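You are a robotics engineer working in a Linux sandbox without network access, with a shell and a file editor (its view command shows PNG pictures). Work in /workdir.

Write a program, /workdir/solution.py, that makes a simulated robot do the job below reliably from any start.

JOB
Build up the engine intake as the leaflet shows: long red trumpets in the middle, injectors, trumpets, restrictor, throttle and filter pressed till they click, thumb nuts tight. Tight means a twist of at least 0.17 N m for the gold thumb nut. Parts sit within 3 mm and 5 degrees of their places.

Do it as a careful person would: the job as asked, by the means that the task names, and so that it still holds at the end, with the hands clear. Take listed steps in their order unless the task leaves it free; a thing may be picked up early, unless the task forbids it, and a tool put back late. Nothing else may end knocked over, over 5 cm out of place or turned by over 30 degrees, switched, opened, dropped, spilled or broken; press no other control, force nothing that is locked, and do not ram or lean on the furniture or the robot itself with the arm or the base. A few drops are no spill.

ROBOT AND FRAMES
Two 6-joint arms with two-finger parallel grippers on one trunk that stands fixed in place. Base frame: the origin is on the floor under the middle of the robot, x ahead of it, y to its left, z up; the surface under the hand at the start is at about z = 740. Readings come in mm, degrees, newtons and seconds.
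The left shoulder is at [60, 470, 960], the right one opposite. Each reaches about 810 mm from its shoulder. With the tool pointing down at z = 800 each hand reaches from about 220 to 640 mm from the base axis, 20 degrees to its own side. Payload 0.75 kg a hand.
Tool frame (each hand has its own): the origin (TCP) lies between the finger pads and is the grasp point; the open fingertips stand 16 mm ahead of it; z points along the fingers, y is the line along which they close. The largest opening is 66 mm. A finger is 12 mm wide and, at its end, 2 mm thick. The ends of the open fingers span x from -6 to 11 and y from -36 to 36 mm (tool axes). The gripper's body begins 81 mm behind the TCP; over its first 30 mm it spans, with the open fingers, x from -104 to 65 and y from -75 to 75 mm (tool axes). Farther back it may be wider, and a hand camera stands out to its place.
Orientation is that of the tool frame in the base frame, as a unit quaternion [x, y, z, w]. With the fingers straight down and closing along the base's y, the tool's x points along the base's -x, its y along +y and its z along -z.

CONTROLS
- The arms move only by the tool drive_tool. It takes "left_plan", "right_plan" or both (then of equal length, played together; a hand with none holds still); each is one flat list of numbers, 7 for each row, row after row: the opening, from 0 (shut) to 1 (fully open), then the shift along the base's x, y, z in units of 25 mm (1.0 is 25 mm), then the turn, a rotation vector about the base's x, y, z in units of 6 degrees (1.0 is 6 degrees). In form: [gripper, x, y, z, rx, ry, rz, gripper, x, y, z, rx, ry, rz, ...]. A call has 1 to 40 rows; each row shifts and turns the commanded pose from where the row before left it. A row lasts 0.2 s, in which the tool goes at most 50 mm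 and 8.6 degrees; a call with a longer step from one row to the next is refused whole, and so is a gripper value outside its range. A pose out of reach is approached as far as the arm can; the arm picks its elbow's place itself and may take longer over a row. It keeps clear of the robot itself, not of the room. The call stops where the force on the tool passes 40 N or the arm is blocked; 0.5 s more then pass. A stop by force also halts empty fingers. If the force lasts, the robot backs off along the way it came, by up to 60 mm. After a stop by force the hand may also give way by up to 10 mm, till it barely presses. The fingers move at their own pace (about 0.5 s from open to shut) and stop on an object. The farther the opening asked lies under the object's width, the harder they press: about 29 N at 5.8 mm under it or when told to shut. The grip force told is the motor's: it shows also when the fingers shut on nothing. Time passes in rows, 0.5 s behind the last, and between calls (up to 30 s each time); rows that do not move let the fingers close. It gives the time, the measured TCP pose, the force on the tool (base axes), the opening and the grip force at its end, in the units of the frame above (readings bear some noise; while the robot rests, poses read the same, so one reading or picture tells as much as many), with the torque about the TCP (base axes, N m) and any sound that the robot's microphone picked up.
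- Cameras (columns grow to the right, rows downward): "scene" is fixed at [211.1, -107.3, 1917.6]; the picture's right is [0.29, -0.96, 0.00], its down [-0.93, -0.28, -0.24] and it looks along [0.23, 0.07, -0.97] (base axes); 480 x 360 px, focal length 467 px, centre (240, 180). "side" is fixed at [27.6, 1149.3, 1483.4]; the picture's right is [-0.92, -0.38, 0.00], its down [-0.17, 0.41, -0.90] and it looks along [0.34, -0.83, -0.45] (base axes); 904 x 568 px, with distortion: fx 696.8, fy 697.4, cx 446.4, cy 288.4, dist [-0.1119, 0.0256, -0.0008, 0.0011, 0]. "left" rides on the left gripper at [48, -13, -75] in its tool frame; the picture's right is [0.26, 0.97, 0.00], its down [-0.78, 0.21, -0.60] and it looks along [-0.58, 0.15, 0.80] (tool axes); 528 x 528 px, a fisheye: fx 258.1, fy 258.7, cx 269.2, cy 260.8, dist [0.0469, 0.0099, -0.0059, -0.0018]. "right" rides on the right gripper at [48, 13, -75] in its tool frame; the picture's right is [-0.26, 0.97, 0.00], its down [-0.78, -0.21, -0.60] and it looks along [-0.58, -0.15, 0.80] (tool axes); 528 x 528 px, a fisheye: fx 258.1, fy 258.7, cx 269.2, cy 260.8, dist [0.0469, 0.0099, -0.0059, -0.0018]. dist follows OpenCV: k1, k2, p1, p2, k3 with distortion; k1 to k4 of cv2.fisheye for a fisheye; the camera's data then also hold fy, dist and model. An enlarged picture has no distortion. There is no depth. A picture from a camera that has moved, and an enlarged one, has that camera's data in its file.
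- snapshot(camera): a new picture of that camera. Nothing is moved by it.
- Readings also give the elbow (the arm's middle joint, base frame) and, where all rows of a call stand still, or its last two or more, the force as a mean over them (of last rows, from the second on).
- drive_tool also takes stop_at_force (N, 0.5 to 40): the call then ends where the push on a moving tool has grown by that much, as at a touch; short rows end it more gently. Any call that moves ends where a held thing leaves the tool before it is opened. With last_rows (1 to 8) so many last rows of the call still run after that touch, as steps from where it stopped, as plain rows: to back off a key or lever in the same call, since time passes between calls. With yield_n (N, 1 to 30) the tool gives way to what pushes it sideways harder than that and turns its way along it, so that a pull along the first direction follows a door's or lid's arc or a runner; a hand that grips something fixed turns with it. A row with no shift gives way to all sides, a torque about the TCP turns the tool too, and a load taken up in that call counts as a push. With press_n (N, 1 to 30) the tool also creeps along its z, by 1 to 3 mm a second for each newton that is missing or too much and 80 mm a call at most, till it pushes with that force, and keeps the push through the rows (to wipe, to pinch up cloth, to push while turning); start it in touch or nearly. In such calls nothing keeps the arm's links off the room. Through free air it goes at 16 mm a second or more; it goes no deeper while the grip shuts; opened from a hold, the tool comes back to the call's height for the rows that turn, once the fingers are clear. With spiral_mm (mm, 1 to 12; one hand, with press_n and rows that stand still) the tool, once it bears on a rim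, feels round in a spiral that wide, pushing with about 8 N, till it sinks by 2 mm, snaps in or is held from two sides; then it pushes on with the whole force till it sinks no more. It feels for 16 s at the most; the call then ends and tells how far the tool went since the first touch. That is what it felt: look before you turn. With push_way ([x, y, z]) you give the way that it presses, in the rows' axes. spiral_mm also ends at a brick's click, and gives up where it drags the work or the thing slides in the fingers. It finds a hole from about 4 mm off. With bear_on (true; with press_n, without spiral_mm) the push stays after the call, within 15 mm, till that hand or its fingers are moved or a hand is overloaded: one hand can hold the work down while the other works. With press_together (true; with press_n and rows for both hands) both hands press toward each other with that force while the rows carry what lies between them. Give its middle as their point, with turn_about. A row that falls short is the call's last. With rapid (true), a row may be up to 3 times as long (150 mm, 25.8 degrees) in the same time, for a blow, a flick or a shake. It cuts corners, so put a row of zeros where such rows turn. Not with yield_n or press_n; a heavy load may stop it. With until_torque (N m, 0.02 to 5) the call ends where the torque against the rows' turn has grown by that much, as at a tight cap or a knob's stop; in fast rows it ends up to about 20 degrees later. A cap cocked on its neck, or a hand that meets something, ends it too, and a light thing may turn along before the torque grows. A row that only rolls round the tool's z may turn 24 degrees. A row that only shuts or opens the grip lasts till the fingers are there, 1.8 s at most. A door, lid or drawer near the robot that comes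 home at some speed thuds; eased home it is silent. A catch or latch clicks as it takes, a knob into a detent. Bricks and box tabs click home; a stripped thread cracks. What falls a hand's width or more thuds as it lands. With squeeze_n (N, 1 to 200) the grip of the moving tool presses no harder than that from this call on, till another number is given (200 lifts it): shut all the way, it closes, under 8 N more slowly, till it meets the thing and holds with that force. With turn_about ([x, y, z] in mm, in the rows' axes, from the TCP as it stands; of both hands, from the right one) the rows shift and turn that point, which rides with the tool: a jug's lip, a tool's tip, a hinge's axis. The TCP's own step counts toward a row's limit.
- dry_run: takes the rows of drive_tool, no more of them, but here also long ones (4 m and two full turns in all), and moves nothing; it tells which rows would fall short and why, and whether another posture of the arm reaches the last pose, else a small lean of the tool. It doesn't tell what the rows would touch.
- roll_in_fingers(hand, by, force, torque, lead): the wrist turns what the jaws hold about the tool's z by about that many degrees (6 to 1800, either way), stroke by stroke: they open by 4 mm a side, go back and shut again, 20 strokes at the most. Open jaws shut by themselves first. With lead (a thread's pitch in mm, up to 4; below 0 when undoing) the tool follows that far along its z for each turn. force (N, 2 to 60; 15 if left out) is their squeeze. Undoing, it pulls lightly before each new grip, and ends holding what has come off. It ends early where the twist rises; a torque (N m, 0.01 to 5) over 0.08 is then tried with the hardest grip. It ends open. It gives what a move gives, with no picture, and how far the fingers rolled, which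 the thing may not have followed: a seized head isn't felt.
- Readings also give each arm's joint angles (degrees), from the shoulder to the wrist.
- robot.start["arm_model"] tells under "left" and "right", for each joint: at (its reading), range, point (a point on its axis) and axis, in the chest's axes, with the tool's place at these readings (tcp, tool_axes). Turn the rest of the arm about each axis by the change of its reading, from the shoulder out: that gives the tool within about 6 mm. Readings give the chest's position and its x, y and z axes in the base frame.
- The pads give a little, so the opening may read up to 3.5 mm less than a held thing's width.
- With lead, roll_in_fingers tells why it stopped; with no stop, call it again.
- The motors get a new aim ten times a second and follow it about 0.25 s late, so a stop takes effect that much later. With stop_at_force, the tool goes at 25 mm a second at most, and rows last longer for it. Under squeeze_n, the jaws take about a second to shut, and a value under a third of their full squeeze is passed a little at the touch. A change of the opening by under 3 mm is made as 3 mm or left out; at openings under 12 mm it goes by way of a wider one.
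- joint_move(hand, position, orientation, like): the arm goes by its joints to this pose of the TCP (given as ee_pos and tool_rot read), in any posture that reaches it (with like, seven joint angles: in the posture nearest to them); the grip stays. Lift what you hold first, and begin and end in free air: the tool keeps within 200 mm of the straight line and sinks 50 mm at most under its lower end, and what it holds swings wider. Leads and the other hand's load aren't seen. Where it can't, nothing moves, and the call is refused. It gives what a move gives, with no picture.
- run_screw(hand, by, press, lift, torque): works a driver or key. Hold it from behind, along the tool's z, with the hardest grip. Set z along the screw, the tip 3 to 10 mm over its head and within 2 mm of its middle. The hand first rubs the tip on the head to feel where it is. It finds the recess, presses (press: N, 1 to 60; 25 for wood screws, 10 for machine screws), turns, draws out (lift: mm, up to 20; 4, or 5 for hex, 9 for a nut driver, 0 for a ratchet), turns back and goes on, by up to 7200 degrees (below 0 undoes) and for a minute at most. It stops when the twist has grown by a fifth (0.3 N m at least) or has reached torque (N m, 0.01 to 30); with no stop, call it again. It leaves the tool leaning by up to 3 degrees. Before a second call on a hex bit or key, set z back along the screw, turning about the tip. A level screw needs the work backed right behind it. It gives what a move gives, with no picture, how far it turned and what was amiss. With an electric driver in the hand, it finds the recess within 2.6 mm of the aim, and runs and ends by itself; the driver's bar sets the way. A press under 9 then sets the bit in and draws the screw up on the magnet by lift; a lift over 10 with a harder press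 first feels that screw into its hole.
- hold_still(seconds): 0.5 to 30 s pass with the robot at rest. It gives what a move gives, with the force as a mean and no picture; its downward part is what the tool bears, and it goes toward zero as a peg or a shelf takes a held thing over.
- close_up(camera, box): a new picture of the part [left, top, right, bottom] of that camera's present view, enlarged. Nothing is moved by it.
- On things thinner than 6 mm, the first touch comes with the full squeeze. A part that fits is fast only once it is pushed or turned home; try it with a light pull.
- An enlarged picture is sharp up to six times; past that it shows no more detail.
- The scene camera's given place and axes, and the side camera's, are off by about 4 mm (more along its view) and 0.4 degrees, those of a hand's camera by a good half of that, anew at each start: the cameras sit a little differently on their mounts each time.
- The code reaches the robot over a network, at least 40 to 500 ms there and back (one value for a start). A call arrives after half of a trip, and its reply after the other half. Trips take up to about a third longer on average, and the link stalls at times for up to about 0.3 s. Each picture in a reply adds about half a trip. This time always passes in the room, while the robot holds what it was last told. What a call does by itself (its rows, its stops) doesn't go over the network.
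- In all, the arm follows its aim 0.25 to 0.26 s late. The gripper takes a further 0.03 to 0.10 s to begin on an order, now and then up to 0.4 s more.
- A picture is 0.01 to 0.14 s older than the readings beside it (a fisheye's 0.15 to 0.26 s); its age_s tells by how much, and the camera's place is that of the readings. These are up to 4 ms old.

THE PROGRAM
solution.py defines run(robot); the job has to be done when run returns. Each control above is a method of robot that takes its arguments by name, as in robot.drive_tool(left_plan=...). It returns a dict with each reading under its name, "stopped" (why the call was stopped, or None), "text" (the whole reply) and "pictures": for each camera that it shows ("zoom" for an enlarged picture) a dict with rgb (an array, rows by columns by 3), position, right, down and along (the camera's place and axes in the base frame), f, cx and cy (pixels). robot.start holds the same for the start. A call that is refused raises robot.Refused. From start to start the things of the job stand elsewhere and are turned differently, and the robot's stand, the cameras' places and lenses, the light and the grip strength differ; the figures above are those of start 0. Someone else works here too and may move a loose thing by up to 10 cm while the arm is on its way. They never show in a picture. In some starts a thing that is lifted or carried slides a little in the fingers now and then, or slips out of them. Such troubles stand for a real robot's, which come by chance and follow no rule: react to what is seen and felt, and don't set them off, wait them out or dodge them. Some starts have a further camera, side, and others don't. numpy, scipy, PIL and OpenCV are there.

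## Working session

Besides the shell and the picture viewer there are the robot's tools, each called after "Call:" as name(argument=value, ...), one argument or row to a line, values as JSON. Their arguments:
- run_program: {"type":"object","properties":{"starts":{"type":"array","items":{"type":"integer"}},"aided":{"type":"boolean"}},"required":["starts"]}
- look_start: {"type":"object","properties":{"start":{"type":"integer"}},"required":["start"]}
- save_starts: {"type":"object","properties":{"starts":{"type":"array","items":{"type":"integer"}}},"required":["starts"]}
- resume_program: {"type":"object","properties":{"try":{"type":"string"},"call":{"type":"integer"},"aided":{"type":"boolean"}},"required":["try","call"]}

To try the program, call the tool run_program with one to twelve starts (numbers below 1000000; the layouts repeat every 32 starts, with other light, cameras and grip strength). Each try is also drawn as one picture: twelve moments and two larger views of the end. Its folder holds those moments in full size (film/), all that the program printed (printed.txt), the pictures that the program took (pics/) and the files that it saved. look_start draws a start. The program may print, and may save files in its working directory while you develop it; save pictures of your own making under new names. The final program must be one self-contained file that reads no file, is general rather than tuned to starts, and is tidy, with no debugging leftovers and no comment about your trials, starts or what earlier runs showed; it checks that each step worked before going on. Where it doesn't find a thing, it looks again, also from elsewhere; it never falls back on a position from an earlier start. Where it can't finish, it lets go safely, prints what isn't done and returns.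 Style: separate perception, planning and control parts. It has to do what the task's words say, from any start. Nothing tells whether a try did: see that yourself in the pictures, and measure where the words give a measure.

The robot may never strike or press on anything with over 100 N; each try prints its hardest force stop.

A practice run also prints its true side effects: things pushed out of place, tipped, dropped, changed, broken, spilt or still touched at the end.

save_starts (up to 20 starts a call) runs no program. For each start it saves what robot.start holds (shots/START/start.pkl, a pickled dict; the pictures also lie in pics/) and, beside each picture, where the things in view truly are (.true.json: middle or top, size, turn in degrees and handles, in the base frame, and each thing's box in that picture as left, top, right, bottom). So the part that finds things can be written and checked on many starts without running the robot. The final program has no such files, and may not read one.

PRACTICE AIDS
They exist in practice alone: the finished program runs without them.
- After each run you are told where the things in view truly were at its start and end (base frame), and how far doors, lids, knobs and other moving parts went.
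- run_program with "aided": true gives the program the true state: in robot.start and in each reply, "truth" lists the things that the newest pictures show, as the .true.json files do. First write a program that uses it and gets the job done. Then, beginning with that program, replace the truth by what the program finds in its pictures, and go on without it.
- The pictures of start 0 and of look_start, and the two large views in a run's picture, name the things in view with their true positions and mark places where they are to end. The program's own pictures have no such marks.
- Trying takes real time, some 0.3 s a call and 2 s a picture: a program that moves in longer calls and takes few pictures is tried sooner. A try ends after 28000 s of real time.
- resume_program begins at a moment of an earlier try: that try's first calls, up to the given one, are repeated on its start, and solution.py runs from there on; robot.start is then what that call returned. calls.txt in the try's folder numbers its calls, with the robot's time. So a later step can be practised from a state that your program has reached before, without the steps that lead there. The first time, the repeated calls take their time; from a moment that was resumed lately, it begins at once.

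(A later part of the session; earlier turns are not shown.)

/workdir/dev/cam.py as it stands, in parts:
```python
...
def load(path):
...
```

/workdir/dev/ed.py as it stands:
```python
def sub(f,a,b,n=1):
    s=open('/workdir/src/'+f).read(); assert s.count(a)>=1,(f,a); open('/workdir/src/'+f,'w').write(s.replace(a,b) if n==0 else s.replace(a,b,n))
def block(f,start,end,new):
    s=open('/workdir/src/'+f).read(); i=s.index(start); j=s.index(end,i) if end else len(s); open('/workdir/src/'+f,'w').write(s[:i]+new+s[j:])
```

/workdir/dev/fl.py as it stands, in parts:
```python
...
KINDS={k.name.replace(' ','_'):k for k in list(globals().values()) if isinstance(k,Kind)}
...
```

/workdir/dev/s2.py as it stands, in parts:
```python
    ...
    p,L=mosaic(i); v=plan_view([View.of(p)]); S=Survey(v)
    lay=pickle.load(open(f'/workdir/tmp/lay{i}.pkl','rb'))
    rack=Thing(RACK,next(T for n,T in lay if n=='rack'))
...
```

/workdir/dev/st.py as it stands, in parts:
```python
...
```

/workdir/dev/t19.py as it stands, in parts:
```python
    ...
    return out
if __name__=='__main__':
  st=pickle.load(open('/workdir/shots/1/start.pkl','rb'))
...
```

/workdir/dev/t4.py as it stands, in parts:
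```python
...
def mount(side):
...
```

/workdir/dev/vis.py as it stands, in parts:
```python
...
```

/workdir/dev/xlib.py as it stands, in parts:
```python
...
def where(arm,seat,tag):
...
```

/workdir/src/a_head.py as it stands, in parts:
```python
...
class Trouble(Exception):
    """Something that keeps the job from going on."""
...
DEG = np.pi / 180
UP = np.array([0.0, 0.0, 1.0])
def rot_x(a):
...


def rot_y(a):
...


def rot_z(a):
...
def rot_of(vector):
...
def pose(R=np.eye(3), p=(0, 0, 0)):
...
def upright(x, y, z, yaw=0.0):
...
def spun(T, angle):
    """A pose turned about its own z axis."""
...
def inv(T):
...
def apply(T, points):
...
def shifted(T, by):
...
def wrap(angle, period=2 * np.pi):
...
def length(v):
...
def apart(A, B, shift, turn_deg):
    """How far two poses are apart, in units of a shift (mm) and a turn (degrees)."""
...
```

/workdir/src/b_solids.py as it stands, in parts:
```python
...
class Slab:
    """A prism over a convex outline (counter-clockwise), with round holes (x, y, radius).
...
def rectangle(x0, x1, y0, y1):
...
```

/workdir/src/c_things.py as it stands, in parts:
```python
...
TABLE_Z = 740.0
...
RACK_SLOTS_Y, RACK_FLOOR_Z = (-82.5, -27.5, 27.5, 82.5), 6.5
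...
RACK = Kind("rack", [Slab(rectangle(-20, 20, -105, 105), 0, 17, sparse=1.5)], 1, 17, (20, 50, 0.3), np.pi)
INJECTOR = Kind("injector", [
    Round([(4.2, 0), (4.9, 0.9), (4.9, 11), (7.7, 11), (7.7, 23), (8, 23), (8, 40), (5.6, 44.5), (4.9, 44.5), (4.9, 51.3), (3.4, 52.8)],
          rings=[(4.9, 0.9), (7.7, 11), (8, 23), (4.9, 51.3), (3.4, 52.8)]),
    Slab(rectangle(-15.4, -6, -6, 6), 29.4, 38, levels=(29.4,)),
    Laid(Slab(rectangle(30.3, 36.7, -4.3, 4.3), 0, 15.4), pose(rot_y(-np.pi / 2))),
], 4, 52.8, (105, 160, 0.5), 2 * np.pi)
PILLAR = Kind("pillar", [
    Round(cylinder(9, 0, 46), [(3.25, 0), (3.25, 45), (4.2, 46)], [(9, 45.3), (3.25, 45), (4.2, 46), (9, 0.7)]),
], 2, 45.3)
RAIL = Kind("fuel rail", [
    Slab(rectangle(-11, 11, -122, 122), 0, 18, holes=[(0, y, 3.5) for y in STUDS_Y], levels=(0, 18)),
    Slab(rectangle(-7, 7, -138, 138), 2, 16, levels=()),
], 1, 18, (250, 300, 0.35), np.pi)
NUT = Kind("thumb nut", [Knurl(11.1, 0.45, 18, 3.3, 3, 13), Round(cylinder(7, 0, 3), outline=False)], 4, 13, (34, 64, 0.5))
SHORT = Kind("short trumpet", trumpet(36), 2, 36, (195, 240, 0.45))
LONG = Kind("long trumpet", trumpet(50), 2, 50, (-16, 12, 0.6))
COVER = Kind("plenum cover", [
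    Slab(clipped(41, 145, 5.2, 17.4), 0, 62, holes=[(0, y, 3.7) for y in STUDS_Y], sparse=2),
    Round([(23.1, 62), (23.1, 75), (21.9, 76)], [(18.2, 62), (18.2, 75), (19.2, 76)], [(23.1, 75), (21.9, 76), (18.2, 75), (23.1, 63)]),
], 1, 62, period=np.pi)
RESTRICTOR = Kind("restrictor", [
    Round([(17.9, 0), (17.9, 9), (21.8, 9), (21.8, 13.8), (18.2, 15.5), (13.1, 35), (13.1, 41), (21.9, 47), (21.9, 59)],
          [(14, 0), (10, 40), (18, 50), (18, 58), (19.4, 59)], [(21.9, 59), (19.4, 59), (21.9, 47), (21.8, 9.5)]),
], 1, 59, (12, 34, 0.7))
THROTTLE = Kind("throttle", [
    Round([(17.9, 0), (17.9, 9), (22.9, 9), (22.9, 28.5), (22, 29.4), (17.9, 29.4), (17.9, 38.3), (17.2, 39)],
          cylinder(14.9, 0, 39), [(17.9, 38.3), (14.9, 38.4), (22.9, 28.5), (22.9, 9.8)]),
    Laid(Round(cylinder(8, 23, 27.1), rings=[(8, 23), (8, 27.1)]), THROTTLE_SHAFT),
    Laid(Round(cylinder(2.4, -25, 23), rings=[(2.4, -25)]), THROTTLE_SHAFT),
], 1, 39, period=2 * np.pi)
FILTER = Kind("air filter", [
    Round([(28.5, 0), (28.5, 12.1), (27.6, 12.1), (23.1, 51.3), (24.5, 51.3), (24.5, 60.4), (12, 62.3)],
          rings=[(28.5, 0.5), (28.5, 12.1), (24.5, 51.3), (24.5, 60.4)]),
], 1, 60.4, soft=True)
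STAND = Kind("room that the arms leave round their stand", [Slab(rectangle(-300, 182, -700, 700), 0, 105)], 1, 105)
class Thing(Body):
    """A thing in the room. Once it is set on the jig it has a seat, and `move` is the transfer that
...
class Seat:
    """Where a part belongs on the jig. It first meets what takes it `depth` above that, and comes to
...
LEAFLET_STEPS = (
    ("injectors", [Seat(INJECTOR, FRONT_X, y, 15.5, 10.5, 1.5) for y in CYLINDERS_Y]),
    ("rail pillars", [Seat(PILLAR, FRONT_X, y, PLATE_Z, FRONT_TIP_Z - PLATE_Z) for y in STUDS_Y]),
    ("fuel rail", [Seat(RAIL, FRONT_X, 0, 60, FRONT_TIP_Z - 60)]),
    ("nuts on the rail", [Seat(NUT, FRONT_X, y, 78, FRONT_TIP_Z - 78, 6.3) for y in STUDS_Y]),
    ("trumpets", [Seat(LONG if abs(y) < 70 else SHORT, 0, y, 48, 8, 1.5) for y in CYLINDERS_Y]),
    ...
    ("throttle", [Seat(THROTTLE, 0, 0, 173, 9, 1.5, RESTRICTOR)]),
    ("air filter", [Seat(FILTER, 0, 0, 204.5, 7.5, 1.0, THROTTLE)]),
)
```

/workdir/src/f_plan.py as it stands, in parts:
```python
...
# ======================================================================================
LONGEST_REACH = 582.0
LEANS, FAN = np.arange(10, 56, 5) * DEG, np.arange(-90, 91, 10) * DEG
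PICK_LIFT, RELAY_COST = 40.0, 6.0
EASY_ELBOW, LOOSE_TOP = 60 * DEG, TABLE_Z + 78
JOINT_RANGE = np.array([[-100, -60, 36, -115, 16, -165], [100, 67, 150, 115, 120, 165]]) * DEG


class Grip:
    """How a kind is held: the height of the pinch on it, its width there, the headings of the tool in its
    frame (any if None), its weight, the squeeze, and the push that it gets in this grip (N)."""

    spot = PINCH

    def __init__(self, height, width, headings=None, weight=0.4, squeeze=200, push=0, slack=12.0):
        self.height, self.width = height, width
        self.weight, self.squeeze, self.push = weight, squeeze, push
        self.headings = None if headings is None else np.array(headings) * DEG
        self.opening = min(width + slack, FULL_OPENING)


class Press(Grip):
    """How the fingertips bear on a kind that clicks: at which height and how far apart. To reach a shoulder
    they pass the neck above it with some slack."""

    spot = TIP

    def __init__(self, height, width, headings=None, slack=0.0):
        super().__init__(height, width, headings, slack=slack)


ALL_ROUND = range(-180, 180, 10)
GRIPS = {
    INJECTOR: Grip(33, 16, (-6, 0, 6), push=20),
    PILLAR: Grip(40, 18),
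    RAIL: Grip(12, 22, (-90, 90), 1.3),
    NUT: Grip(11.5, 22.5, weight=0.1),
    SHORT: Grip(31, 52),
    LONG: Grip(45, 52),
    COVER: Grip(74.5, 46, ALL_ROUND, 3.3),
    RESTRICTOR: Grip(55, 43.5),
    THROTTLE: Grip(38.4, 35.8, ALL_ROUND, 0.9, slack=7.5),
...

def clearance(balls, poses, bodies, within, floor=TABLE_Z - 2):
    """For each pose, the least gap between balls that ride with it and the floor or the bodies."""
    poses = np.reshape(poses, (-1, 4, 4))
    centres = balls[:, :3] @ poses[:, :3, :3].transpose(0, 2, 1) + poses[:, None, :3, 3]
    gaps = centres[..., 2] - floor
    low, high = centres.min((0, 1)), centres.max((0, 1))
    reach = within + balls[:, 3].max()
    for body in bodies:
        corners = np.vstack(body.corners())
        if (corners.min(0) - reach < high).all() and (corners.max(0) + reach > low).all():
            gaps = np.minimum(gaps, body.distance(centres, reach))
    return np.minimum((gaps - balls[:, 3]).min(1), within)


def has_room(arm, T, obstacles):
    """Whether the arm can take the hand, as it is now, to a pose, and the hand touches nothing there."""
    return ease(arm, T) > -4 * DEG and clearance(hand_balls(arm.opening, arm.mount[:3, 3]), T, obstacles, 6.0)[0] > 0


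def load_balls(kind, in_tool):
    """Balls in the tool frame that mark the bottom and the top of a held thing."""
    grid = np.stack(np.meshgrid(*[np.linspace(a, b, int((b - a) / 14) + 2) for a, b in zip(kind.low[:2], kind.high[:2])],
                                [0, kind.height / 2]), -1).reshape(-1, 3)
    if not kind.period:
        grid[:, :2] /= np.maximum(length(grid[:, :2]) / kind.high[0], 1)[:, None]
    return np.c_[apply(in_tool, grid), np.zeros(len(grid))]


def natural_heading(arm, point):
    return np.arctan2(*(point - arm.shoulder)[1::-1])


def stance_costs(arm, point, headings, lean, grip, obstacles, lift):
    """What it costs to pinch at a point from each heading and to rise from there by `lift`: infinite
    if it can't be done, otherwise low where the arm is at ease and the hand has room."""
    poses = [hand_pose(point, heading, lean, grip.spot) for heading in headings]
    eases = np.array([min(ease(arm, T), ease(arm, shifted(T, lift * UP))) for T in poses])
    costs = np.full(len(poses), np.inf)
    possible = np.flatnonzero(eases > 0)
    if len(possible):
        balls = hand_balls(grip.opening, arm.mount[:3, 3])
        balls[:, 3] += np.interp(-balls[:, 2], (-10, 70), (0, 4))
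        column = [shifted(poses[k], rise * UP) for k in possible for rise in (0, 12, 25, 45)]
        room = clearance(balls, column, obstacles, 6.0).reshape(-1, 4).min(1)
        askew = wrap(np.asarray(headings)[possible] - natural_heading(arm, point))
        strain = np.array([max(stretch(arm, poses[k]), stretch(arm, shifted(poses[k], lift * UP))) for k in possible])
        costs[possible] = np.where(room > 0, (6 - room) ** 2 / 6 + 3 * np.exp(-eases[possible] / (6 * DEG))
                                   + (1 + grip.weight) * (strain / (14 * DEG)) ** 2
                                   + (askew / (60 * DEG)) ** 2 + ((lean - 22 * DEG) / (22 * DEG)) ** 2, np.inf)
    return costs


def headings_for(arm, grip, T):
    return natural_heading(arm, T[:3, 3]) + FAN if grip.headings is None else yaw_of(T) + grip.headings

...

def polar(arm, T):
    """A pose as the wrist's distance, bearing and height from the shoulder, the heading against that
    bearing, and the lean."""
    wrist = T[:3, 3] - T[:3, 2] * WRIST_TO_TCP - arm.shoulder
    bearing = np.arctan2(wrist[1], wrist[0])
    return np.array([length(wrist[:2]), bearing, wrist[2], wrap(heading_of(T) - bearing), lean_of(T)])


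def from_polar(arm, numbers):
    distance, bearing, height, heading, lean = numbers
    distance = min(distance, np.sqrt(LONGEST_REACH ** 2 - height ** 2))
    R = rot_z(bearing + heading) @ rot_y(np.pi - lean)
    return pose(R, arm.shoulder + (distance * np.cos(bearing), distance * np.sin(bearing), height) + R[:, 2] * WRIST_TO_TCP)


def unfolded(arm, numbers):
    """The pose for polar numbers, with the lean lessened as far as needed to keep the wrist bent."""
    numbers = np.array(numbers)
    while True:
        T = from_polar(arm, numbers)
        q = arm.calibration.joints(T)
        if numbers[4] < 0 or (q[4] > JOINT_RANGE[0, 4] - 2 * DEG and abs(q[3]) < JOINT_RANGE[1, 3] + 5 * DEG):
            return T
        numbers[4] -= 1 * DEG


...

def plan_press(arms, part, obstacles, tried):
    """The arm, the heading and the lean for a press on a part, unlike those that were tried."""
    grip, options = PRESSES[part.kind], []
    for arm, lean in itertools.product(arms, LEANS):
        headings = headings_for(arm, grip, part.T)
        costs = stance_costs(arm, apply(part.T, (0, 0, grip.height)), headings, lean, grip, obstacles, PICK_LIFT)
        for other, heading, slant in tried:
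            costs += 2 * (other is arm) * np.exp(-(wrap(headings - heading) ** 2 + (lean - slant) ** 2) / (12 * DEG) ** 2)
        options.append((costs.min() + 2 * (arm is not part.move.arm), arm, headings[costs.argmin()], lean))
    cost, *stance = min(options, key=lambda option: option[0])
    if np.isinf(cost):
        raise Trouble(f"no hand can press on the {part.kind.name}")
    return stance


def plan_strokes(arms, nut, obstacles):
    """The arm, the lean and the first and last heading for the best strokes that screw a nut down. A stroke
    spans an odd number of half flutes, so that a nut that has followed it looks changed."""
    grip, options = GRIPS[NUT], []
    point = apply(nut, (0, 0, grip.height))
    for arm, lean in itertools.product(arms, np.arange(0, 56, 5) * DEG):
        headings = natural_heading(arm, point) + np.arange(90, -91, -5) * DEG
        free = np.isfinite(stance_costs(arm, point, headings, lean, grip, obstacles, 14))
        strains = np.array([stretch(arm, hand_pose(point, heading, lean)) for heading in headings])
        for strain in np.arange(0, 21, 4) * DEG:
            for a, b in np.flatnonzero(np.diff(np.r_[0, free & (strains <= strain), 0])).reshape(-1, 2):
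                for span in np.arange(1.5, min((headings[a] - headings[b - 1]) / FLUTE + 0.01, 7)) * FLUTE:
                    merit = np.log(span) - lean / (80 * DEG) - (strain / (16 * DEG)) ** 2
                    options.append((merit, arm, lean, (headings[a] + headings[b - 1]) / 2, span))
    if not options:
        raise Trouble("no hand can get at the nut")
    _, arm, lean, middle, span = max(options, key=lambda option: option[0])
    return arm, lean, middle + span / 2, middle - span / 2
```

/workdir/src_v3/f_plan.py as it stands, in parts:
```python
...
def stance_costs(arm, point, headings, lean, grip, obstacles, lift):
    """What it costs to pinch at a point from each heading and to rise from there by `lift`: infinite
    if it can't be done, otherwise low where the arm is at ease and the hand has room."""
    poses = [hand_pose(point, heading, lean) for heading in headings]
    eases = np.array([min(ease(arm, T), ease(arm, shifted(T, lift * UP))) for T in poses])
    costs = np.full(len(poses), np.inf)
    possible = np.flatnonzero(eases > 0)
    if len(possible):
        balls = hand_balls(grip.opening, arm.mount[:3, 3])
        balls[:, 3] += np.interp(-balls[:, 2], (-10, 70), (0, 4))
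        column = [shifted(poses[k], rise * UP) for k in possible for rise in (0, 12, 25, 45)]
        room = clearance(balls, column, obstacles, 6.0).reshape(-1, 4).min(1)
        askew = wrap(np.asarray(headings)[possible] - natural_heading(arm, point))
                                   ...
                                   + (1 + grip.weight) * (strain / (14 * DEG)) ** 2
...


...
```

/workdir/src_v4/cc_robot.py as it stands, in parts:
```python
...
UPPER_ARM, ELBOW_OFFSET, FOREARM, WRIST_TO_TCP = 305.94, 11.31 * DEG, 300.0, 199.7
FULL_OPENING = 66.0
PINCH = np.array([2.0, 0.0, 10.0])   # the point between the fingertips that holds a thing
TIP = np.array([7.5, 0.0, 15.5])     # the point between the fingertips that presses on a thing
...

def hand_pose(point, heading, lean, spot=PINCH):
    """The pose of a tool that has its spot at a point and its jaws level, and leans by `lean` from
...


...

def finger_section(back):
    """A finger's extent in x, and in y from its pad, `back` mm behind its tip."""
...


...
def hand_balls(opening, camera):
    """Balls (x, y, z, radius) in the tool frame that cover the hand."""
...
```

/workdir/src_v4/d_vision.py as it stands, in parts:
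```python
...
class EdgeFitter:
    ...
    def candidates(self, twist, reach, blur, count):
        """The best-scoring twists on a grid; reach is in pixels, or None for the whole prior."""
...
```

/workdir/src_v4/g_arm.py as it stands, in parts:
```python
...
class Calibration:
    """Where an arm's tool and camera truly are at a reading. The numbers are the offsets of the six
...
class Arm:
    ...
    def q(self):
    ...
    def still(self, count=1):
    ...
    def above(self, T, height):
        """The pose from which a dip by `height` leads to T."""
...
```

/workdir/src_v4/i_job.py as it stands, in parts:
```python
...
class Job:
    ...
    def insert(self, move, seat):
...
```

View /workdir/start0/pics/000_side.png

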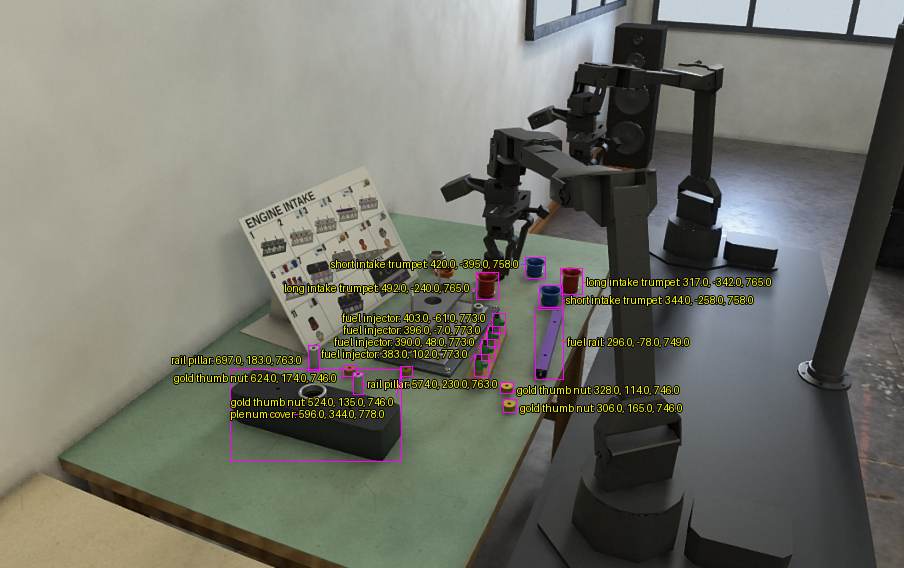

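```bash
cd /workdir && python dev/st.py 027 | cut -c1-170 | head -120; cat dev/fl.py; ls runs | tail -30; du -sh runs
```

```text
027_start10
   40 injec: r45 + p8 p14 * p20
   64 injec: r45 + * p8
   85 injec: l40 + p8 p14 * p20
   113 injec: l45 + p8 p14 * p20
   139 pilla: l50 +
   163 pilla: l20 +
   194 fuel: r20 +
   218 thumb: r40 + Sr5. !!!!!!!!!!!!!!!!!!!!
   449 thumb: l20 + Sl30. !!!!!!!!!!!!!!!!!!!!!!!
   711 short: r45 + P8 * P14
   752 long: r40 + P8 P14 * P20
   791 long: r25 U - + P8 * P14
   840 short: r20 + P8 * P14
   880 plenu: l50 U +
   913 thumb: l20 + r20 + Sr40. !!!!!!!!!!!!!!!!!!!!!!!
   1194 thumb: l30 + Sl45. !!!!!!!!!!!!!!!!!!!!!!!!!!!!!!
   1516 restr: r35 + P8 * P14
   1551 throt: r40 + P8 * P14
   1594 air: r45 + P8 * P14
027_start11
   41 injec: r45 + p8 * p14
   64 injec: l45 - + p8 * p14
   101 injec: l45 - - - - + p8 p14 * p20
   162 injec: r45 + p8 * p14
   192 pilla: l30 +
   219 pilla: l15 +
   247 fuel: l25 +
   275 thumb: l30 - + Sr5. !!!!!!!!!!!!!!!!!!!!
   510 thumb: l20 <where it was>
   523 thumb: l10 U <the thumb nut>
   545 thumb: l10 U <the thumb nut>
   567 thumb: l10 U <the thumb nut>
   589 thumb: l10 U <the thumb nut>
   611 thumb: l10 U <the thumb nut>
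027_start12
   41 injec: r45 + p8 * p14
   69 injec: l45 + p8 p14 * p20
   100 injec: l45 + * p8
   122 injec: <to its place>
   132 injec: <to its place>
   141 injec: <to its place>
   150 injec: <to its place>
   159 injec: <to its place>
   168 injec: <to its place>
027_start2
   41 injec: l45 + p8 * p14
   67 injec: l45 + p8 p14 * p20
   91 injec: r45 + p8 * p14
   115 injec: l45 + p8 * p14
   139 pilla: l40 - +
   178 pilla: l20 +
   205 fuel: l30 +
   229 thumb: r30 + Sr25. !!!!!!!!!!!!!!!!!!!
   448 thumb: l15 + Sl15. !!!!!!!!!!!!!!!!!!!!
   682 short: r10 <where it was>
   695 short: r10 + l20 + P8 * P14
   752 long: l45 - - - + P8 * P14
   820 long: r30 - + P8 * P14
   869 short: r25 + P8 * P14
   905 plenu: l45 U +
   936 thumb: l45 + Sr40. !!!!!!!!!!!!!!!!!!!! F!!!!!!!!
   1231 thumb: l25 + Sl40. !!!!!!!!!!!!!!!!!!!!!!!!!!!
   1517 restr: r40 + P8 P14 P20 P8 P14 * P20
   1566 throt: r45 U - U - + P8 P14 * P20
   1639 air: r50 + P8 * P14
027_start3
   41 injec: l45 + p8 p14 * p20
   68 injec: r45 + p8 * p14
   93 injec: r45 + p8 * p14
   116 injec: l45 + * p8
   141 pilla: l30 +
   170 pilla: l35 - +
   208 fuel: l15 +
   231 thumb: l25 - + Sr10. !!!!!!!!!!!!!!!!!!!
   477 thumb: l15 + Sl0. !!!!!!!!!!!!!!!!!!!
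   717 short: r10 + l20 + P8 * P14
   776 long: r40 + P8 * P14
   814 long: r25 + P8 P14 * P20
   848 short: r25 U + P8 P14 * P20
   892 plenu: l35 +
   919 thumb: l40 + Sr40. !!!!! U!!!!!!!!!!!!!!!!!!
   1186 thumb: l15 + Sl25. !!!!!!!!!!!!!!!!!!!!!!
   1438 restr: r35 <where it was>
   1451 restr: r50 + U P8 * P14
   1493 throt: r40 + P8 P14 * P20
   1536 air: r45 + P8 * P14
027_start7
   41 injec: r45 + * p8
   64 injec: l45 + * p8
   88 injec: l45 + p8 * p14
   113 injec: l45 - + p8 * p14
   149 pilla: l30 + +
   186 pilla: l25 - +
   220 fuel: l20 U +
   249 thumb: l25 + Sl35. !!!!!!!!!!!!!!!!!!!!!!!!!!
   524 thumb: l20 + Sl0. !!!!!!!!!!!!!!!!!
   741 short: l40 + P8 P14 * P20
   784 long: r15 + l20 + + P8 * P14
   859 long: r45 - U + P8 * P14
   916 short: r30 - + P8 P14 * P20
   964 plenu: l35 + +
   1011 thumb: l40 + Sr50. !!!!!!!!!!!!!!!!!!!!!
   1246 thumb: l20 - + Sl40. !!!!!!!!!!!!!!!!!!!!
   1492 restr: r55 + P8 * P14
   1531 throt: r55 - + P8 * P14
   1579 air: r20 + l40 <where it was>
   1616 air: <filter was found>
   1625 air: <filter was found>
   1634 air: <filter was found>
   1643 air: <filter was found>
   1652 air: <filter was found>
027_start8
   40 injec: r45 + p8 * p14
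   66 injec: l40 + p8 * p14
   91 injec: l45 + p8 * p14
   114 injec: r45 + p8 * p14
   139 pilla: l30 +
   168 pilla: l20 +
   197 fuel: r25 +
from vis import *
KINDS={k.name.replace(' ','_'):k for k in list(globals().values()) if isinstance(k,Kind)}
def loadfit(pat):
    f=sorted(glob.glob('/workdir/runs/'+pat+'*.pkl'))[0]; d=pickle.load(open(f,'rb'))
    d['view']=View(cv2.imdecode(d['rgb'],1),d['T'],d['focal'],d['centre'],d['fisheye'])
    d['hiders']=[Thing(KINDS[a.replace(' ','_')],T) if isinstance(a,str) else Body([Hull(c) for c in a],T) for a,T in d['hiders']]
    return d
def loadkeep(pat):
    f=sorted(glob.glob('/workdir/runs/'+pat+'*.pkl'))[0]; T,fo,c,fi=pickle.load(open(f,'rb'))
    return View(cv2.imread(f[:-4]+'.png')[...,::-1].copy(),T,fo,c,fi)
def profile(v,T,z0,z1,R,s=8,solids=None,gamma=0.7):
    e=apply(inv(T),v.T[:3,3]); d=np.array([-e[0],-e[1],0]); d/=length(d); u=np.array([d[1],-d[0],0])
    U,V=np.meshgrid(np.arange(-R*s,R*s+1)/s,np.arange(z1*s,z0*s-1,-1)/s)
    uv=v.project(apply(T,U[...,None]*u+V[...,None]*UP)).astype(np.float32)
    im=cv2.remap(v.rgb,uv,None,cv2.INTER_CUBIC); im=(255*(im/255.)**gamma).astype(np.uint8); g=im.copy()
    for r in range(-R//5*5+5,R+1,5): cv2.line(g,((r+R)*s,0),((r+R)*s,2000),(255,255,255)); cv2.putText(im,str(r),((r+R)*s-8,12),0,.4,(255,255,0)) if r%10==0 else 0
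    for z in range(z0//5*5+5,z1,5): cv2.line(g,(0,(z1-z)*s),(2000,(z1-z)*s),(255,255,255)); cv2.putText(im,str(z),(0,(z1-z)*s),0,.4,(255,255,0)) if z%10==0 else 0
    im=cv2.addWeighted(im,.75,g,.25,0)
    if solids:
        F=EdgeFitter(v,solids,T,np.ones(6),step=0.7)
        if F.sample(np.zeros(6)):
            P=F.points; t=-(e@d)/((P-e)@d); Q=e+(P-e)*t[:,None]
            for a,b in zip(Q@u,Q[:,2]): cv2.circle(im,(int((a+R)*s*16),int((z1-b)*s*16)),10,(255,0,255),-1,cv2.LINE_AA,4)
    return im
018_start0
019_start0
020_start0
020_start1
021_start1
022_start1
023_start1
024_start1
025_start0
025_start1
025_start2
025_start3
025_start5
025_start6
026_start1
026_start3
026_start7
027_start10
027_start11
027_start12
027_start2
027_start3
027_start7
027_start8
027_start9
028_start0
029_start12
029_start13
029_start14
029_start15
4.0G	runs
```

```bash
cd /workdir && cat dev/p4.py; cat dev/p3.py | head -40; cd dev && time python p1.py 0 4 12
```

```text
from p1 import *
things=layout(4); J=things[0]; pil=min((t for t in things if t.kind is PILLAR),key=lambda t:t.T[1,3]); obst=[t for t in things if t is not pil]; arm=arms[0]
print(pil.T[:3,3],apply(inv(J.T),pil.T[:3,3]))
rx=lambda a: rot_of((a,0,0))
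for height in (40,43,46):
  for opening in (30,25):
    balls=hand_balls(opening,arm.mount[:3,3]); out=[]
    for roll in (0,10,20,30,40,-10,-20,-30,-40):
        best=(-99,0,0,0)
        for h in range(-130,60,5):
            for l in range(-20,66,5):
                R=rot_z(h*DEG)@rx(roll*DEG)@rot_y(np.pi-l*DEG); T=pose(R,apply(pil.T,(0,0,height))-R@PINCH)
                e=min(ease(arm,T),ease(arm,shifted(T,40*UP)))
                if e>0: best=max(best,(clearance(balls,[shifted(T,k*UP) for k in (0,6,12,25)],obst,10.).min().round(1),h,l,round(e/DEG)))
        out.append('r%d: %.1f h%d l%d e%d'%(roll,*best))
    print(height,opening,' | '.join(out))
from p1 import *
things=layout(4); th=[t for t in things if t.kind is PILLAR]; th=min(th,key=lambda t:t.T[1,3]); ob=[t for t in things if t is not th]
arm=arms[0]
for h,slack in ((40,12),(44,6)):
  for who in ('jig','rest'):
    obs=[things[0]] if who=='jig' else [t for t in ob if t is not things[0]]
    point=apply(th.T,(0,0,h)); balls=hand_balls(18+slack,arm.mount[:3,3]); print(h,slack,who)
    for lean in range(20,61,10):
        o=''
        for hd in range(20,-101,-15):
            T=hand_pose(point,hd*DEG,lean*DEG); q=arm.calibration.joints(T)
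            r=clearance(balls,[shifted(T,z*UP) for z in (0,12,25,45)],obs,9.).min()
            o+=' %5.1f/%-3d'%(r,q[2]/DEG)
        print(lean,o)
0 [561. -35.] inje: R45/3 R45/4 L45/3 R45/4 | rail: L50/7 L40/3 | fuel: R25/2 | nuts: R25/1 L25/1 | trum: R50/8 R40/2 R25/2 R25/1 | plen: L55/7 | nuts: R35/3 L35/2 | rest: R35/2 | thro: R40/3 | air : R45/3 4s
4 [557. -38.] inje: R45/3 L40/3 R45/4 R45/4 | rail: L50/7 FAIL | fuel: R20/2 | nuts: R25/1 L20/1 | trum: R45/7 R35/2 R25/2 R20/1 | plen: L55/7 | nuts: L15/8> R20/1 L35/3 | rest: R35/1 | thro: R40/2 | air : R45/3 6s
12 [601.  15.] inje: R45/3 L45/3 R45/5 L45/4 | rail: L50/6 L30/1 | fuel: L35/6 | nuts: L40/3 L20/1 | trum: R15/7> L25/1 R55/9 R45/4 R30/2 | plen: L50/6 | nuts: L15/10> R40/3 L35/3 | rest: R50/6 | thro: R30/12> L50/5 | air : R55/9 7s
real	0m17.159s
user	0m17.017s
sys	0m0.230s
```

```bash
cd /workdir && cat > tmp/e.py <<'EOF'
import sys; sys.path.insert(0,'dev')
from ed import *
sub('c_things.py','Seat(FILTER, 0, 0, 204.5, 7.5, 1.0, THROTTLE)','Seat(FILTER, 0, 0, 202.8, 9, 1.2, THROTTLE)')
block('cc_robot.py','def hand_pose(','def finger_section','''def hand_turn(heading, roll, lean):
    """The orientation of a tool whose fingers lean from straight down toward a heading, and whose jaws
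    are rolled out of level; for arrays of angles, an array of orientations."""
    angles = np.stack(np.broadcast_arrays(heading, roll, np.pi - lean), -1)
    return Rotation.from_euler("ZXY", angles.reshape(-1, 3)).as_matrix().reshape(*angles.shape, 3)


def hand_pose(point, heading, lean):
    """The pose of a tool with level jaws that pinches at a point."""
    R = hand_turn(heading, 0, lean)
    return pose(R, point - R @ PINCH)


def heading_of(T):
    return np.arctan2(-T[..., 0, 1], T[..., 1, 1])


def roll_of(T):
    return np.arcsin(np.clip(T[..., 2, 1], -1, 1))


def lean_of(T):
    return np.arctan2(-T[..., 2, 0], -T[..., 2, 2])


def lined_up(in_tool):
    """The pose of a thing in the tool frame once the jaws have squared its axis to themselves."""
    hinge = np.cross((0, 1, 0), in_tool[:3, 2])
    R = rot_of(hinge / length(hinge) * np.arcsin(in_tool[1, 2]))
    return pose(R, PINCH - R @ PINCH) @ in_tool


''')
block('f_plan.py','LONGEST_REACH','def clearance(','''LONGEST_REACH = 582.0
PICK_LIFT, RELAY_COST, LOWEST_PINCH = 40.0, 6.0, TABLE_Z + 11
EASY_ELBOW, LOOSE_TOP = 60 * DEG, TABLE_Z + 78
JOINT_RANGE = np.array([[-100, -60, 36, -115, 16, -165], [100, 67, 150, 115, 120, 165]]) * DEG
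SLANTS, ALL_ROUND = np.arange(-180, 180, 5) * DEG, np.arange(-180, 180, 10)
# The least and the most lean of the tool, and the most that its heading differs from the arm's own.
USUAL, UTMOST = (8 * DEG, 57 * DEG, 92 * DEG), (-47 * DEG, 77 * DEG, 112 * DEG)


class Grip:
    """A way to hold a kind: the height of the pinch on its axis, its width there, the spins of the tool about
    that axis (degrees), its weight, the squeeze, and the push that it gets in this grip (N). With a roll
    (degrees) the jaws close on it out of level."""

    spot = PINCH

    def __init__(self, height, width, spins=ALL_ROUND, weight=0.4, squeeze=200, push=0, slack=12.0, roll=0):
        self.height, self.width, self.spins, self.roll = height, width, np.multiply(spins, DEG), roll * DEG
        self.weight, self.squeeze, self.push = weight, squeeze, push
        self.opening = min(width + slack, FULL_OPENING)

    def poses(self, T, roll=0.0):
        """The tool's poses on a thing at T, for each slant against its axis and each spin."""
        point, R = apply(T, (0, 0, self.height)), T[:3, :3] @ hand_turn(self.spins, roll, SLANTS[:, None])
        poses = np.tile(np.eye(4), (*R.shape[:2], 1, 1))
        poses[..., :3, :3], poses[..., :3, 3] = R, np.r_[point[:2], max(point[2], LOWEST_PINCH)] - R @ self.spot
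        return poses


class Press(Grip):
    """How the fingertips bear on a kind that clicks: at which height and how far apart. To reach a shoulder
    they pass the neck above it with some slack."""

    spot = TIP

    def __init__(self, height, width, spins=ALL_ROUND, slack=0.0):
        super().__init__(height, width, spins, slack=slack)


GRIPS = {
    INJECTOR: Grip(33, 16, (-6, 0, 6), push=20),
    PILLAR: Grip(40, 18),
    RAIL: Grip(12, 22, (-90, 90), 1.3),
    NUT: Grip(11.5, 22.5, weight=0.1),
    SHORT: Grip(31, 52),
    LONG: Grip(45, 52),
    COVER: Grip(74.5, 46, weight=3.3),
    RESTRICTOR: Grip(55, 43.5),
    THROTTLE: Grip(38.4, 35.8, weight=0.9, slack=7.5),
    FILTER: Grip(59.5, 49, squeeze=14),
}
# Grips with which a thing is stood up or taken out of a tight spot, but not fitted.
SPARE_GRIPS = {
    INJECTOR: [Grip(47.5, 10)],
    PILLAR: [Grip(43, 18, roll=25), Grip(43, 18, roll=-25)],
    NUT: [Grip(4.5, 22.5, weight=0.1)],
    SHORT: [Grip(5, 42)],
    LONG: [Grip(5, 42)],
    RESTRICTOR: [Grip(8, 43.5)],
    THROTTLE: [Grip(0.6, 35.8, weight=0.9, slack=7.5)],
    FILTER: [Grip(4, 57, squeeze=14)],
}
PRESSES = {
    INJECTOR: Press(41, 0, (-6, 0, 6), slack=22),
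    SHORT: Press(36, 44),
    LONG: Press(50, 44),
    RESTRICTOR: Press(59, 37.7),
    THROTTLE: Press(29.4, 38, slack=6),
    FILTER: Press(62.3, 14),
}


def ease(q):
    """How far joint angles stay from the ends of their useful range; negative if beyond."""
    return np.minimum(q - JOINT_RANGE[0], JOINT_RANGE[1] - q).min(-1)


def stretch(q):
    """How much straighter than is good the elbow is; there the friction shows as a large force."""
    return np.maximum(EASY_ELBOW - q[..., 2], 0)


''')
block('f_plan.py','def has_room(','def polar(','''def has_room(arm, T, obstacles):
    """Whether the arm can take the hand, as it is now, to a pose, and the hand touches nothing there."""
    balls = hand_balls(arm.opening, arm.mount[:3, 3])
    return ease(arm.calibration.joints(T)) > -4 * DEG and clearance(balls, T, obstacles, 6.0)[0] > 0


def skin(kind):
    """Points that mark the bottom, the middle and the top of a kind."""
    grid = np.stack(np.meshgrid(*[np.linspace(a, b, int((b - a) / 14) + 2) for a, b in zip(kind.low[:2], kind.high[:2])],
                                [0, kind.height / 2, kind.height]), -1).reshape(-1, 3)
    if not kind.period:
        grid[:, :2] /= np.maximum(length(grid[:, :2]) / kind.high[0], 1)[:, None]
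    return grid


def natural_heading(arm, points):
    return np.arctan2(points[..., 1] - arm.shoulder[1], points[..., 0] - arm.shoulder[0])


def stance_costs(arm, poses, grip, obstacles, lift, limits=UTMOST, roll=0.0):
    """What it costs to take each pose with the jaws open and to rise from it by `lift`: infinite if it can't
    be done, otherwise low where the arm is at ease, the hand has room and no like pose was tried in vain."""
    poses = np.asarray(poses)
    lean, askew = lean_of(poses), wrap(heading_of(poses) - natural_heading(arm, poses[..., :3, 3]))
    costs = (askew / (60 * DEG)) ** 2 + ((lean - 22 * DEG) / (22 * DEG)) ** 2 + (roll / (15 * DEG)) ** 2
    possible = (lean > limits[0]) & (lean < limits[1]) & (np.abs(askew) < limits[2]) & (np.abs(roll_of(poses) - roll) < 7 * DEG)
    joints = np.reshape([arm.calibration.joints(shifted(T, rise * UP)) for T in poses[possible] for rise in (0, lift)], (-1, 2, 6))
    eases, strains = ease(joints).min(1), stretch(joints).max(1)
    costs[possible] += 3 * np.exp(-eases / (6 * DEG)) + (1 + grip.weight) * (strains / (14 * DEG)) ** 2
    possible[possible.copy()] = eases > 0
    if possible.any():
        balls = hand_balls(grip.opening, arm.mount[:3, 3])
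        balls[:, 3] += np.interp(-balls[:, 2], (-10, 70), (0, 4))
        column = [shifted(T, rise * UP) for T in poses[possible] for rise in (0, 12, 25, 45)]
        room = clearance(balls, column, obstacles, 6.0).reshape(-1, 4).min(1)
        costs[possible] += np.where(room > 0, (6 - room) ** 2 / 6, np.inf)
        for tried in arm.tried:
            costs[possible] += [2 * np.exp(-apart(T, tried, 20, 12) ** 2) for T in poses[possible]]
    return np.where(possible, costs, np.inf)


def lowest(costs):
    return np.unravel_index(costs.argmin(), costs.shape)


def cheapest(transfers):
    return min(transfers, key=lambda transfer: transfer.cost, default=Transfer())


class Transfer:
    """How an arm takes a thing somewhere: the grip, the tool's poses and the thing's at both ends, and the cost."""

    def __init__(self, cost=np.inf, arm=None, thing=None, grip=None, pick=None, place=None, goal=None):
        self.cost, self.arm, self.thing, self.grip = cost, arm, thing, grip
        self.pick, self.place, self.origin, self.goal = pick, place, thing and thing.T, goal
        self.final = False


class Planner:
    """Plans transfers among things that stand still."""

    def __init__(self, arms, things, table):
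        self.arms, self.things, self.table, self.known = arms, things, table, {}

    def around(self, thing):
        return [other for other in self.things if other is not thing]

    def stances(self, arm, thing, grip, T, lift, limits, roll=0.0):
        """The tool's poses on a thing at T, and their costs."""
        key = (arm, grip, T.tobytes(), limits, roll)
        if key not in self.known:
            poses = grip.poses(T, roll)
            self.known[key] = poses, stance_costs(arm, poses, grip, self.around(thing), lift, limits, roll)
        return self.known[key]

    def transfer(self, arm, thing, grip, source, goal, lift, limits=USUAL):
        """The best way for an arm to take a thing from one pose to another, which it enters from `lift` above."""
        picks, pick_costs = self.stances(arm, thing, grip, source, PICK_LIFT, limits, grip.roll)
        period, options = thing.kind.period if goal[2, 2] > 0.7 else 0, []
        for turn in np.arange(0, 6.2, period or 7) if np.isfinite(pick_costs).any() else ():
            places, place_costs = self.stances(arm, thing, grip, spun(goal, turn), lift, limits)
            costs = pick_costs[:, :, None] + place_costs[:, None, :]
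            slant, a, b = lowest(np.where(np.eye(len(grip.spins)), costs, np.inf) if period else costs)
            if np.isfinite(costs[slant, a, b]) and (a == b or not period):
                reached = spun(goal, turn + grip.spins[b] - grip.spins[a])
                options.append(Transfer(costs[slant, a, b], arm, thing, grip, picks[slant, a], places[slant, b], reached))
        return cheapest(options)

    def free_slots(self, injector):
        """The poses in which an injector can stand in the rack, those first in which it faces the robot."""
        others = [thing.T[:2, 3] for thing in self.around(injector) if thing.kind is INJECTOR]
        slots = [apply(rack.T, (0, y, RACK_FLOOR_Z)) for rack in self.things if rack.kind is RACK for y in RACK_SLOTS_Y]
        return [upright(*slot, yaw * DEG) for yaw in sorted(ALL_ROUND[::3], key=abs)
                for slot in slots if all(length(other - slot[:2]) > 20 for other in others)]

    def resting_places(self, thing, arms, posture):
        """Free poses for a thing in a posture, those first that are handy for all of the arms."""
        kind, places = thing.kind, []
        if kind is INJECTOR:
            return self.free_slots(thing)
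        period = kind.period if posture[2, 2] > 0.7 else 2 * np.pi
        for yaw in np.arange(0, period or 0.1, 15 * DEG if period == np.pi else 45 * DEG):
            poses = np.array([upright(x, y, TABLE_Z, yaw) @ posture for x in range(260, 560, 30) for y in range(-390, 391, 30)])
            points = skin(kind) @ poses[0, :3, :3].T + poses[:, None, :3, 3]
            room = np.min([body.distance(points, 45.0).min(1) for body in self.around(thing)], 0)
            within = np.minimum(-self.table.distance(points).max(1), 60)
            handy = sum(((length(poses[:, :2, 3] - arm.shoulder[:2]) - 500) / 130) ** 4 for arm in arms)
            costs = handy + ((45 - room) / 20) ** 2 + ((60 - within) / 30) ** 2
            places += [(cost, T) for cost, r, w, T in zip(costs, room, within, poses) if r > 14 and w > 15]
        chosen = []
        for _, T in sorted(places, key=lambda place: place[0]):
            if len(chosen) < 30 and all(apart(T, other, 55, 10) > 1 for other in chosen):
                chosen.append(T)
        return chosen

    def relay(self, thing, goal, lift, grips, limits, posture=np.eye(4), dead_end=np.inf):
        """The first leg of the best way to a goal on which the thing is set down in a posture. It bears the whole
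        cost, with `dead_end` for a place from which no single leg leads on."""
        main, options = GRIPS[thing.kind], []
        pick_cost = lambda arm, grip: self.stances(arm, thing, grip, thing.T, PICK_LIFT, limits, grip.roll)[1].min()
        takers = sorted((pair for pair in itertools.product(self.arms, grips) if np.isfinite(pick_cost(*pair))),
                        key=lambda pair: pick_cost(*pair))
        second = min(self.arms, key=lambda arm: self.stances(arm, thing, main, goal, lift, USUAL)[1].min())
        for arm, grip in takers:
            for T in self.resting_places(thing, (arm, second), posture):
                leg = self.transfer(arm, thing, grip, thing.T, T, PICK_LIFT, limits)
                if leg.arm and apart(thing.T, leg.goal, 20, 20) > 1:
                    leg.cost += RELAY_COST + min(self.transfer(second, thing, main, leg.goal, goal, lift).cost, dead_end)
                    options.append(leg)
                if sum(option.arm is arm and option.grip is grip and option.cost < dead_end for option in options) == 3:
                    break
        return cheapest(options)

    def next_move(self, candidates, goal, lift):
        """The cheapest transfer that brings one of the candidates to the goal, or on its way there."""
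        kind = candidates[0].kind
        main, spares = GRIPS[kind], SPARE_GRIPS.get(kind, [])
        best = cheapest(self.transfer(arm, thing, main, thing.T, goal, lift) for thing in candidates for arm in self.arms)
        best.final = True
        if best.cost > RELAY_COST + 3:
            best = cheapest([best] + [self.relay(thing, goal, lift, [main], USUAL) for thing in candidates])
        if any(np.isfinite(self.stances(arm, candidates[0], main, goal, lift, USUAL)[1].min()) for arm in self.arms):
            for posture in (np.eye(4), kind.lying):
                if best.arm is None and posture is not None:
                    best = cheapest(self.relay(thing, goal, lift, [main, *spares], UTMOST, posture, 100) for thing in candidates)
        return best

    def put_away(self, arm):
        """A transfer that ends where the hand's load came from or, if it has shifted too much for that, nearby."""
        thing = arm.load
        spins = ALL_ROUND * DEG if thing.kind.lying is not None else [0.0]
        postures = [posture for posture in (np.eye(4), thing.kind.lying) if posture is not None]
        for goal in itertools.chain([thing.move.origin], *(self.resting_places(thing, [arm], posture) for posture in postures)):
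            places = [spun(goal, spin) @ inv(arm.in_tool) for spin in spins]
            costs = stance_costs(arm, places, arm.grip, self.around(thing), PICK_LIFT)
            if np.isfinite(costs.min()):
                return spun(goal, spins[costs.argmin()]), places[costs.argmin()]
        return thing.move.origin, thing.move.pick


''')
block('f_plan.py','def polar(','def unfolded(','''def polar(arm, T):
    """A pose as the wrist's distance, bearing and height from the shoulder, the heading against that
    bearing, the lean and the roll."""
    wrist = T[:3, 3] - T[:3, 2] * WRIST_TO_TCP - arm.shoulder
    bearing = np.arctan2(wrist[1], wrist[0])
    return np.array([length(wrist[:2]), bearing, wrist[2], wrap(heading_of(T) - bearing), lean_of(T), roll_of(T)])


def from_polar(arm, numbers):
    distance, bearing, height, heading, lean, roll = numbers
    distance = min(distance, np.sqrt(LONGEST_REACH ** 2 - height ** 2))
    R = rot_z(bearing + heading) @ rot_x(roll) @ rot_y(np.pi - lean)
    return pose(R, arm.shoulder + (distance * np.cos(bearing), distance * np.sin(bearing), height) + R[:, 2] * WRIST_TO_TCP)


''')
block('f_plan.py','def plan_press(','def plan_strokes(','''def plan_press(arms, part, obstacles):
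    """The arm and the tool's pose for a press on a part."""
    press = PRESSES[part.kind]
    poses = press.poses(part.T)
    costs = np.array([stance_costs(arm, poses, press, obstacles, PICK_LIFT, USUAL) + 2 * (arm is not part.move.arm) for arm in arms])
    if np.isinf(costs.min()):
        raise Trouble(f"no hand can press on the {part.kind.name}")
    which, slant, spin = lowest(costs)
    return arms[which], poses[slant, spin]


''')
sub('f_plan.py','''        free = np.isfinite(stance_costs(arm, point, headings, lean, grip, obstacles, 14))
        strains = np.array([stretch(arm, hand_pose(point, heading, lean)) for heading in headings])
''','''        poses = [hand_pose(point, heading, lean) for heading in headings]
        free = np.isfinite(stance_costs(arm, poses, grip, obstacles, 14))
        strains = stretch(np.array([arm.calibration.joints(T) for T in poses]))
''')
EOF
python tmp/e.py && cat > dev/p1.py <<'EOF'
from fl import *
class FakeArm:
    def __init__(s,name):
        s.name=name; s.tried=[]; sd=1 if name=='left' else -1; s.shoulder=np.array([60,470.*sd,960]); s.mount=pose(p=(48,-13*sd,-75)); s.calibration=Calibration(s.shoulder,s.mount)
arms=[FakeArm('left'),FakeArm('right')]
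table=Slab(rectangle(230,1000,-700,700),-1000,3000)
def layout(i):
    things=[Thing(KINDS[n.replace(' ','_')],T) for n,T in pickle.load(open(f'/workdir/tmp/lay{i}.pkl','rb'))]
    rack=next(t for t in things if t.kind is RACK)
    things+=[Thing(INJECTOR,rack.T@pose(p=(0,y,RACK_FLOOR_Z))) for y in RACK_SLOTS_Y]+[Thing(STAND,upright(0,0,TABLE_Z))]
    return things
def bring(things,seat,cands=None):
    jig=things[0]; o=''
    for k in range(5):
        m=Planner(arms,things,table).next_move(cands or [t for t in things if t.kind is seat.kind and t.seat is None],jig.T@seat.T,seat.depth+12)
        if m.arm is None: return o+' FAIL'
        m.thing.T=m.goal; l0,l1=round(lean_of(m.pick)/DEG),round(lean_of(m.place)/DEG)
        o+=' %s%s%d%s/%.0f%s'%(m.arm.name[0].upper(),'' if m.grip is GRIPS[seat.kind] else '*',l0,'' if abs(l0-l1)<2 else ':%d'%l1,m.cost,'' if m.final else '>')
        if m.final: m.thing.seat=seat; return o
    return o+' LOOP'
if __name__=='__main__':
  for i in map(int,sys.argv[1:]):
    things=layout(i); jig=things[0]; out=[]; t0=time.time()
    for name,seats in LEAFLET_STEPS:
        loose=[t for t in things if t.kind in [s.kind for s in seats] and t.seat is None]; my=np.mean([t.T[1,3] for t in loose])
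        out.append(name[:4]+':'+''.join(bring(things,seat) for seat in sorted(seats,key=lambda s:-abs((jig.T@s.T)[1,3]-my))))
    print(i,jig.T[:2,3].round(),' | '.join(out),'%.0fs'%(time.time()-t0))
EOF
cd dev && python p1.py 0 4 12
```

```text
0 [561. -35.] inje: R45/3 R45/4 L45/3 R45/4 | rail: L50/7 L40/3 | fuel: R25/2 | nuts: R25/1 L25/1 | trum: R50/9 R40/2 R25/2 R25/1 | plen: L55/7 | nuts: R35/3 L35/2 | rest: R35/2 | thro: R40/3 | air : R45/3 4s
4 [557. -38.] inje: R45/4 L40/3 R45/4 R45/4 | rail: L50/7 L*25/20> L20/1 | fuel: R20/2 | nuts: R25/1 L20/1 | trum: R45/7 R35/2 R25/2 R20/1 | plen: L55/7 | nuts: L15/8> R20/1 L35/3 | rest: R35/1 | thro: R40/2 | air : R45/3 8s
12 [601.  15.] inje: R40/3 L45/4 R45/5 L45/4 | rail: L50/6 L25/1 | fuel: L35/6 | nuts: L40/3 L20/1 | trum: R15/7> L25/1 R20/9> L40/2 R45/4 R30/2 | plen: L50/6 | nuts: L15/10> R40/3 L35/3 | rest: R50/6 | thro: R30/12> L50/5 | air : R55/9 9s
```

```bash
cd /workdir/dev && cat > p5.py <<'EOF'
from p1 import *
rng=np.random.default_rng(int(sys.argv[1])); mode=sys.argv[2]
for kind in (INJECTOR,PILLAR,NUT,SHORT,LONG,RESTRICTOR,THROTTLE,FILTER):
  for rep in range(int(sys.argv[3])):
    i=rng.integers(16); things=layout(i); t0=time.time()
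    th=rng.choice([t for t in things if t.kind is kind]); seat=rng.choice([s for _,ss in LEAFLET_STEPS for s in ss if s.kind is kind])
    for _ in range(100):
        yaw=rng.uniform(-np.pi,np.pi); spin=rng.choice([-1,1])*rng.uniform(20,110)*DEG
        T=upright(*(th.T[:2,3]+rng.uniform(-45,45,2)),TABLE_Z,yaw)@(spun(kind.lying,spin*bool(kind.period)) if mode=='l' else kind.flipped)
        if min(b.distance(apply(T,skin(kind)),20.).min() for b in things if b is not th)>2: break
    th.T=T
    print(kind.name[:6],i,T[:2,3].round(),'yaw %d'%(yaw/DEG),'spin %d'%(spin/DEG) if kind.period else '',bring(things,seat,[th]),'%.0fs'%(time.time()-t0),flush=True)
EOF
python p5.py 1 l 4 & python p5.py 2 f 2 > ../tmp/f.txt; wait; cat ../tmp/f.txt
```

```text
inject 7 [395. 175.] yaw 150 spin 39  FAIL 0s
inject 13 [410.  70.] yaw -82 spin -92  FAIL 4s
inject 10 [286. -37.] yaw 4 spin -53  FAIL 0s
inject 10 [316.  93.] yaw 90 spin -88  L*55:-35/26> R40/4 7s
pillar 5 [502. 296.] yaw -7   FAIL 0s
pillar 14 [528. 277.] yaw -46   L25/107> R45:-45/20> L20/0 87s
pillar 13 [682. 201.] yaw 157   L*39:30/117> R-25:65/17> R25/1 36s
pillar 0 [692. 177.] yaw 73   FAIL 0s
thumb  8 [426. 244.] yaw 77   L*15/109> L*5/109> L*5/108> L*45:-45/120> L25/3 55s
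thumb  7 [506. 290.] yaw -80   L*20/107> L*15/107> L15/107> L15/107> L15/107> LOOP 112s
thumb  0 [311. 139.] yaw -37   L-35:55/19> R25/1 13s
thumb  14 [393. 249.] yaw -49   L10/107> L*15/107> L*15/107> L*15/107> L*15/107> LOOP 154s
short  13 [ 417. -375.] yaw 128   R-19:60/18> R30/1 3s
short  5 [ 389. -386.] yaw 90   R-14:65/17> L30/1 7s
short  7 [ 542. -367.] yaw 138   R*34:-45/19> R30/1 3s
short  10 [ 363. -241.] yaw 117   R-19:60/15> R15/0 4s
long t 15 [ 314. -362.] yaw 6   R-23:60/16> L40/2 6s
long t 2 [ 464. -255.] yaw 109   R*12/109> R32/108> R32/108> R32/108> R32/108> LOOP 33s
long t 10 [ 331. -376.] yaw -163   R*3/108> R*13/107> R*13/107> R43:-40/17> R25/1 38s
long t 3 [ 405. -198.] yaw -13   R*-28:55/16> R25/1 4s
restri 12 [ 616. -229.] yaw 67   FAIL 0s
restri 9 [ 620. -288.] yaw 165   R*50:-40/19> R35/2 8s
restri 10 [ 665. -266.] yaw 90   FAIL 0s
Still running in the background as job /tmp/bash_jobs.1000/ecac0af500e4 (pid 7699).
```

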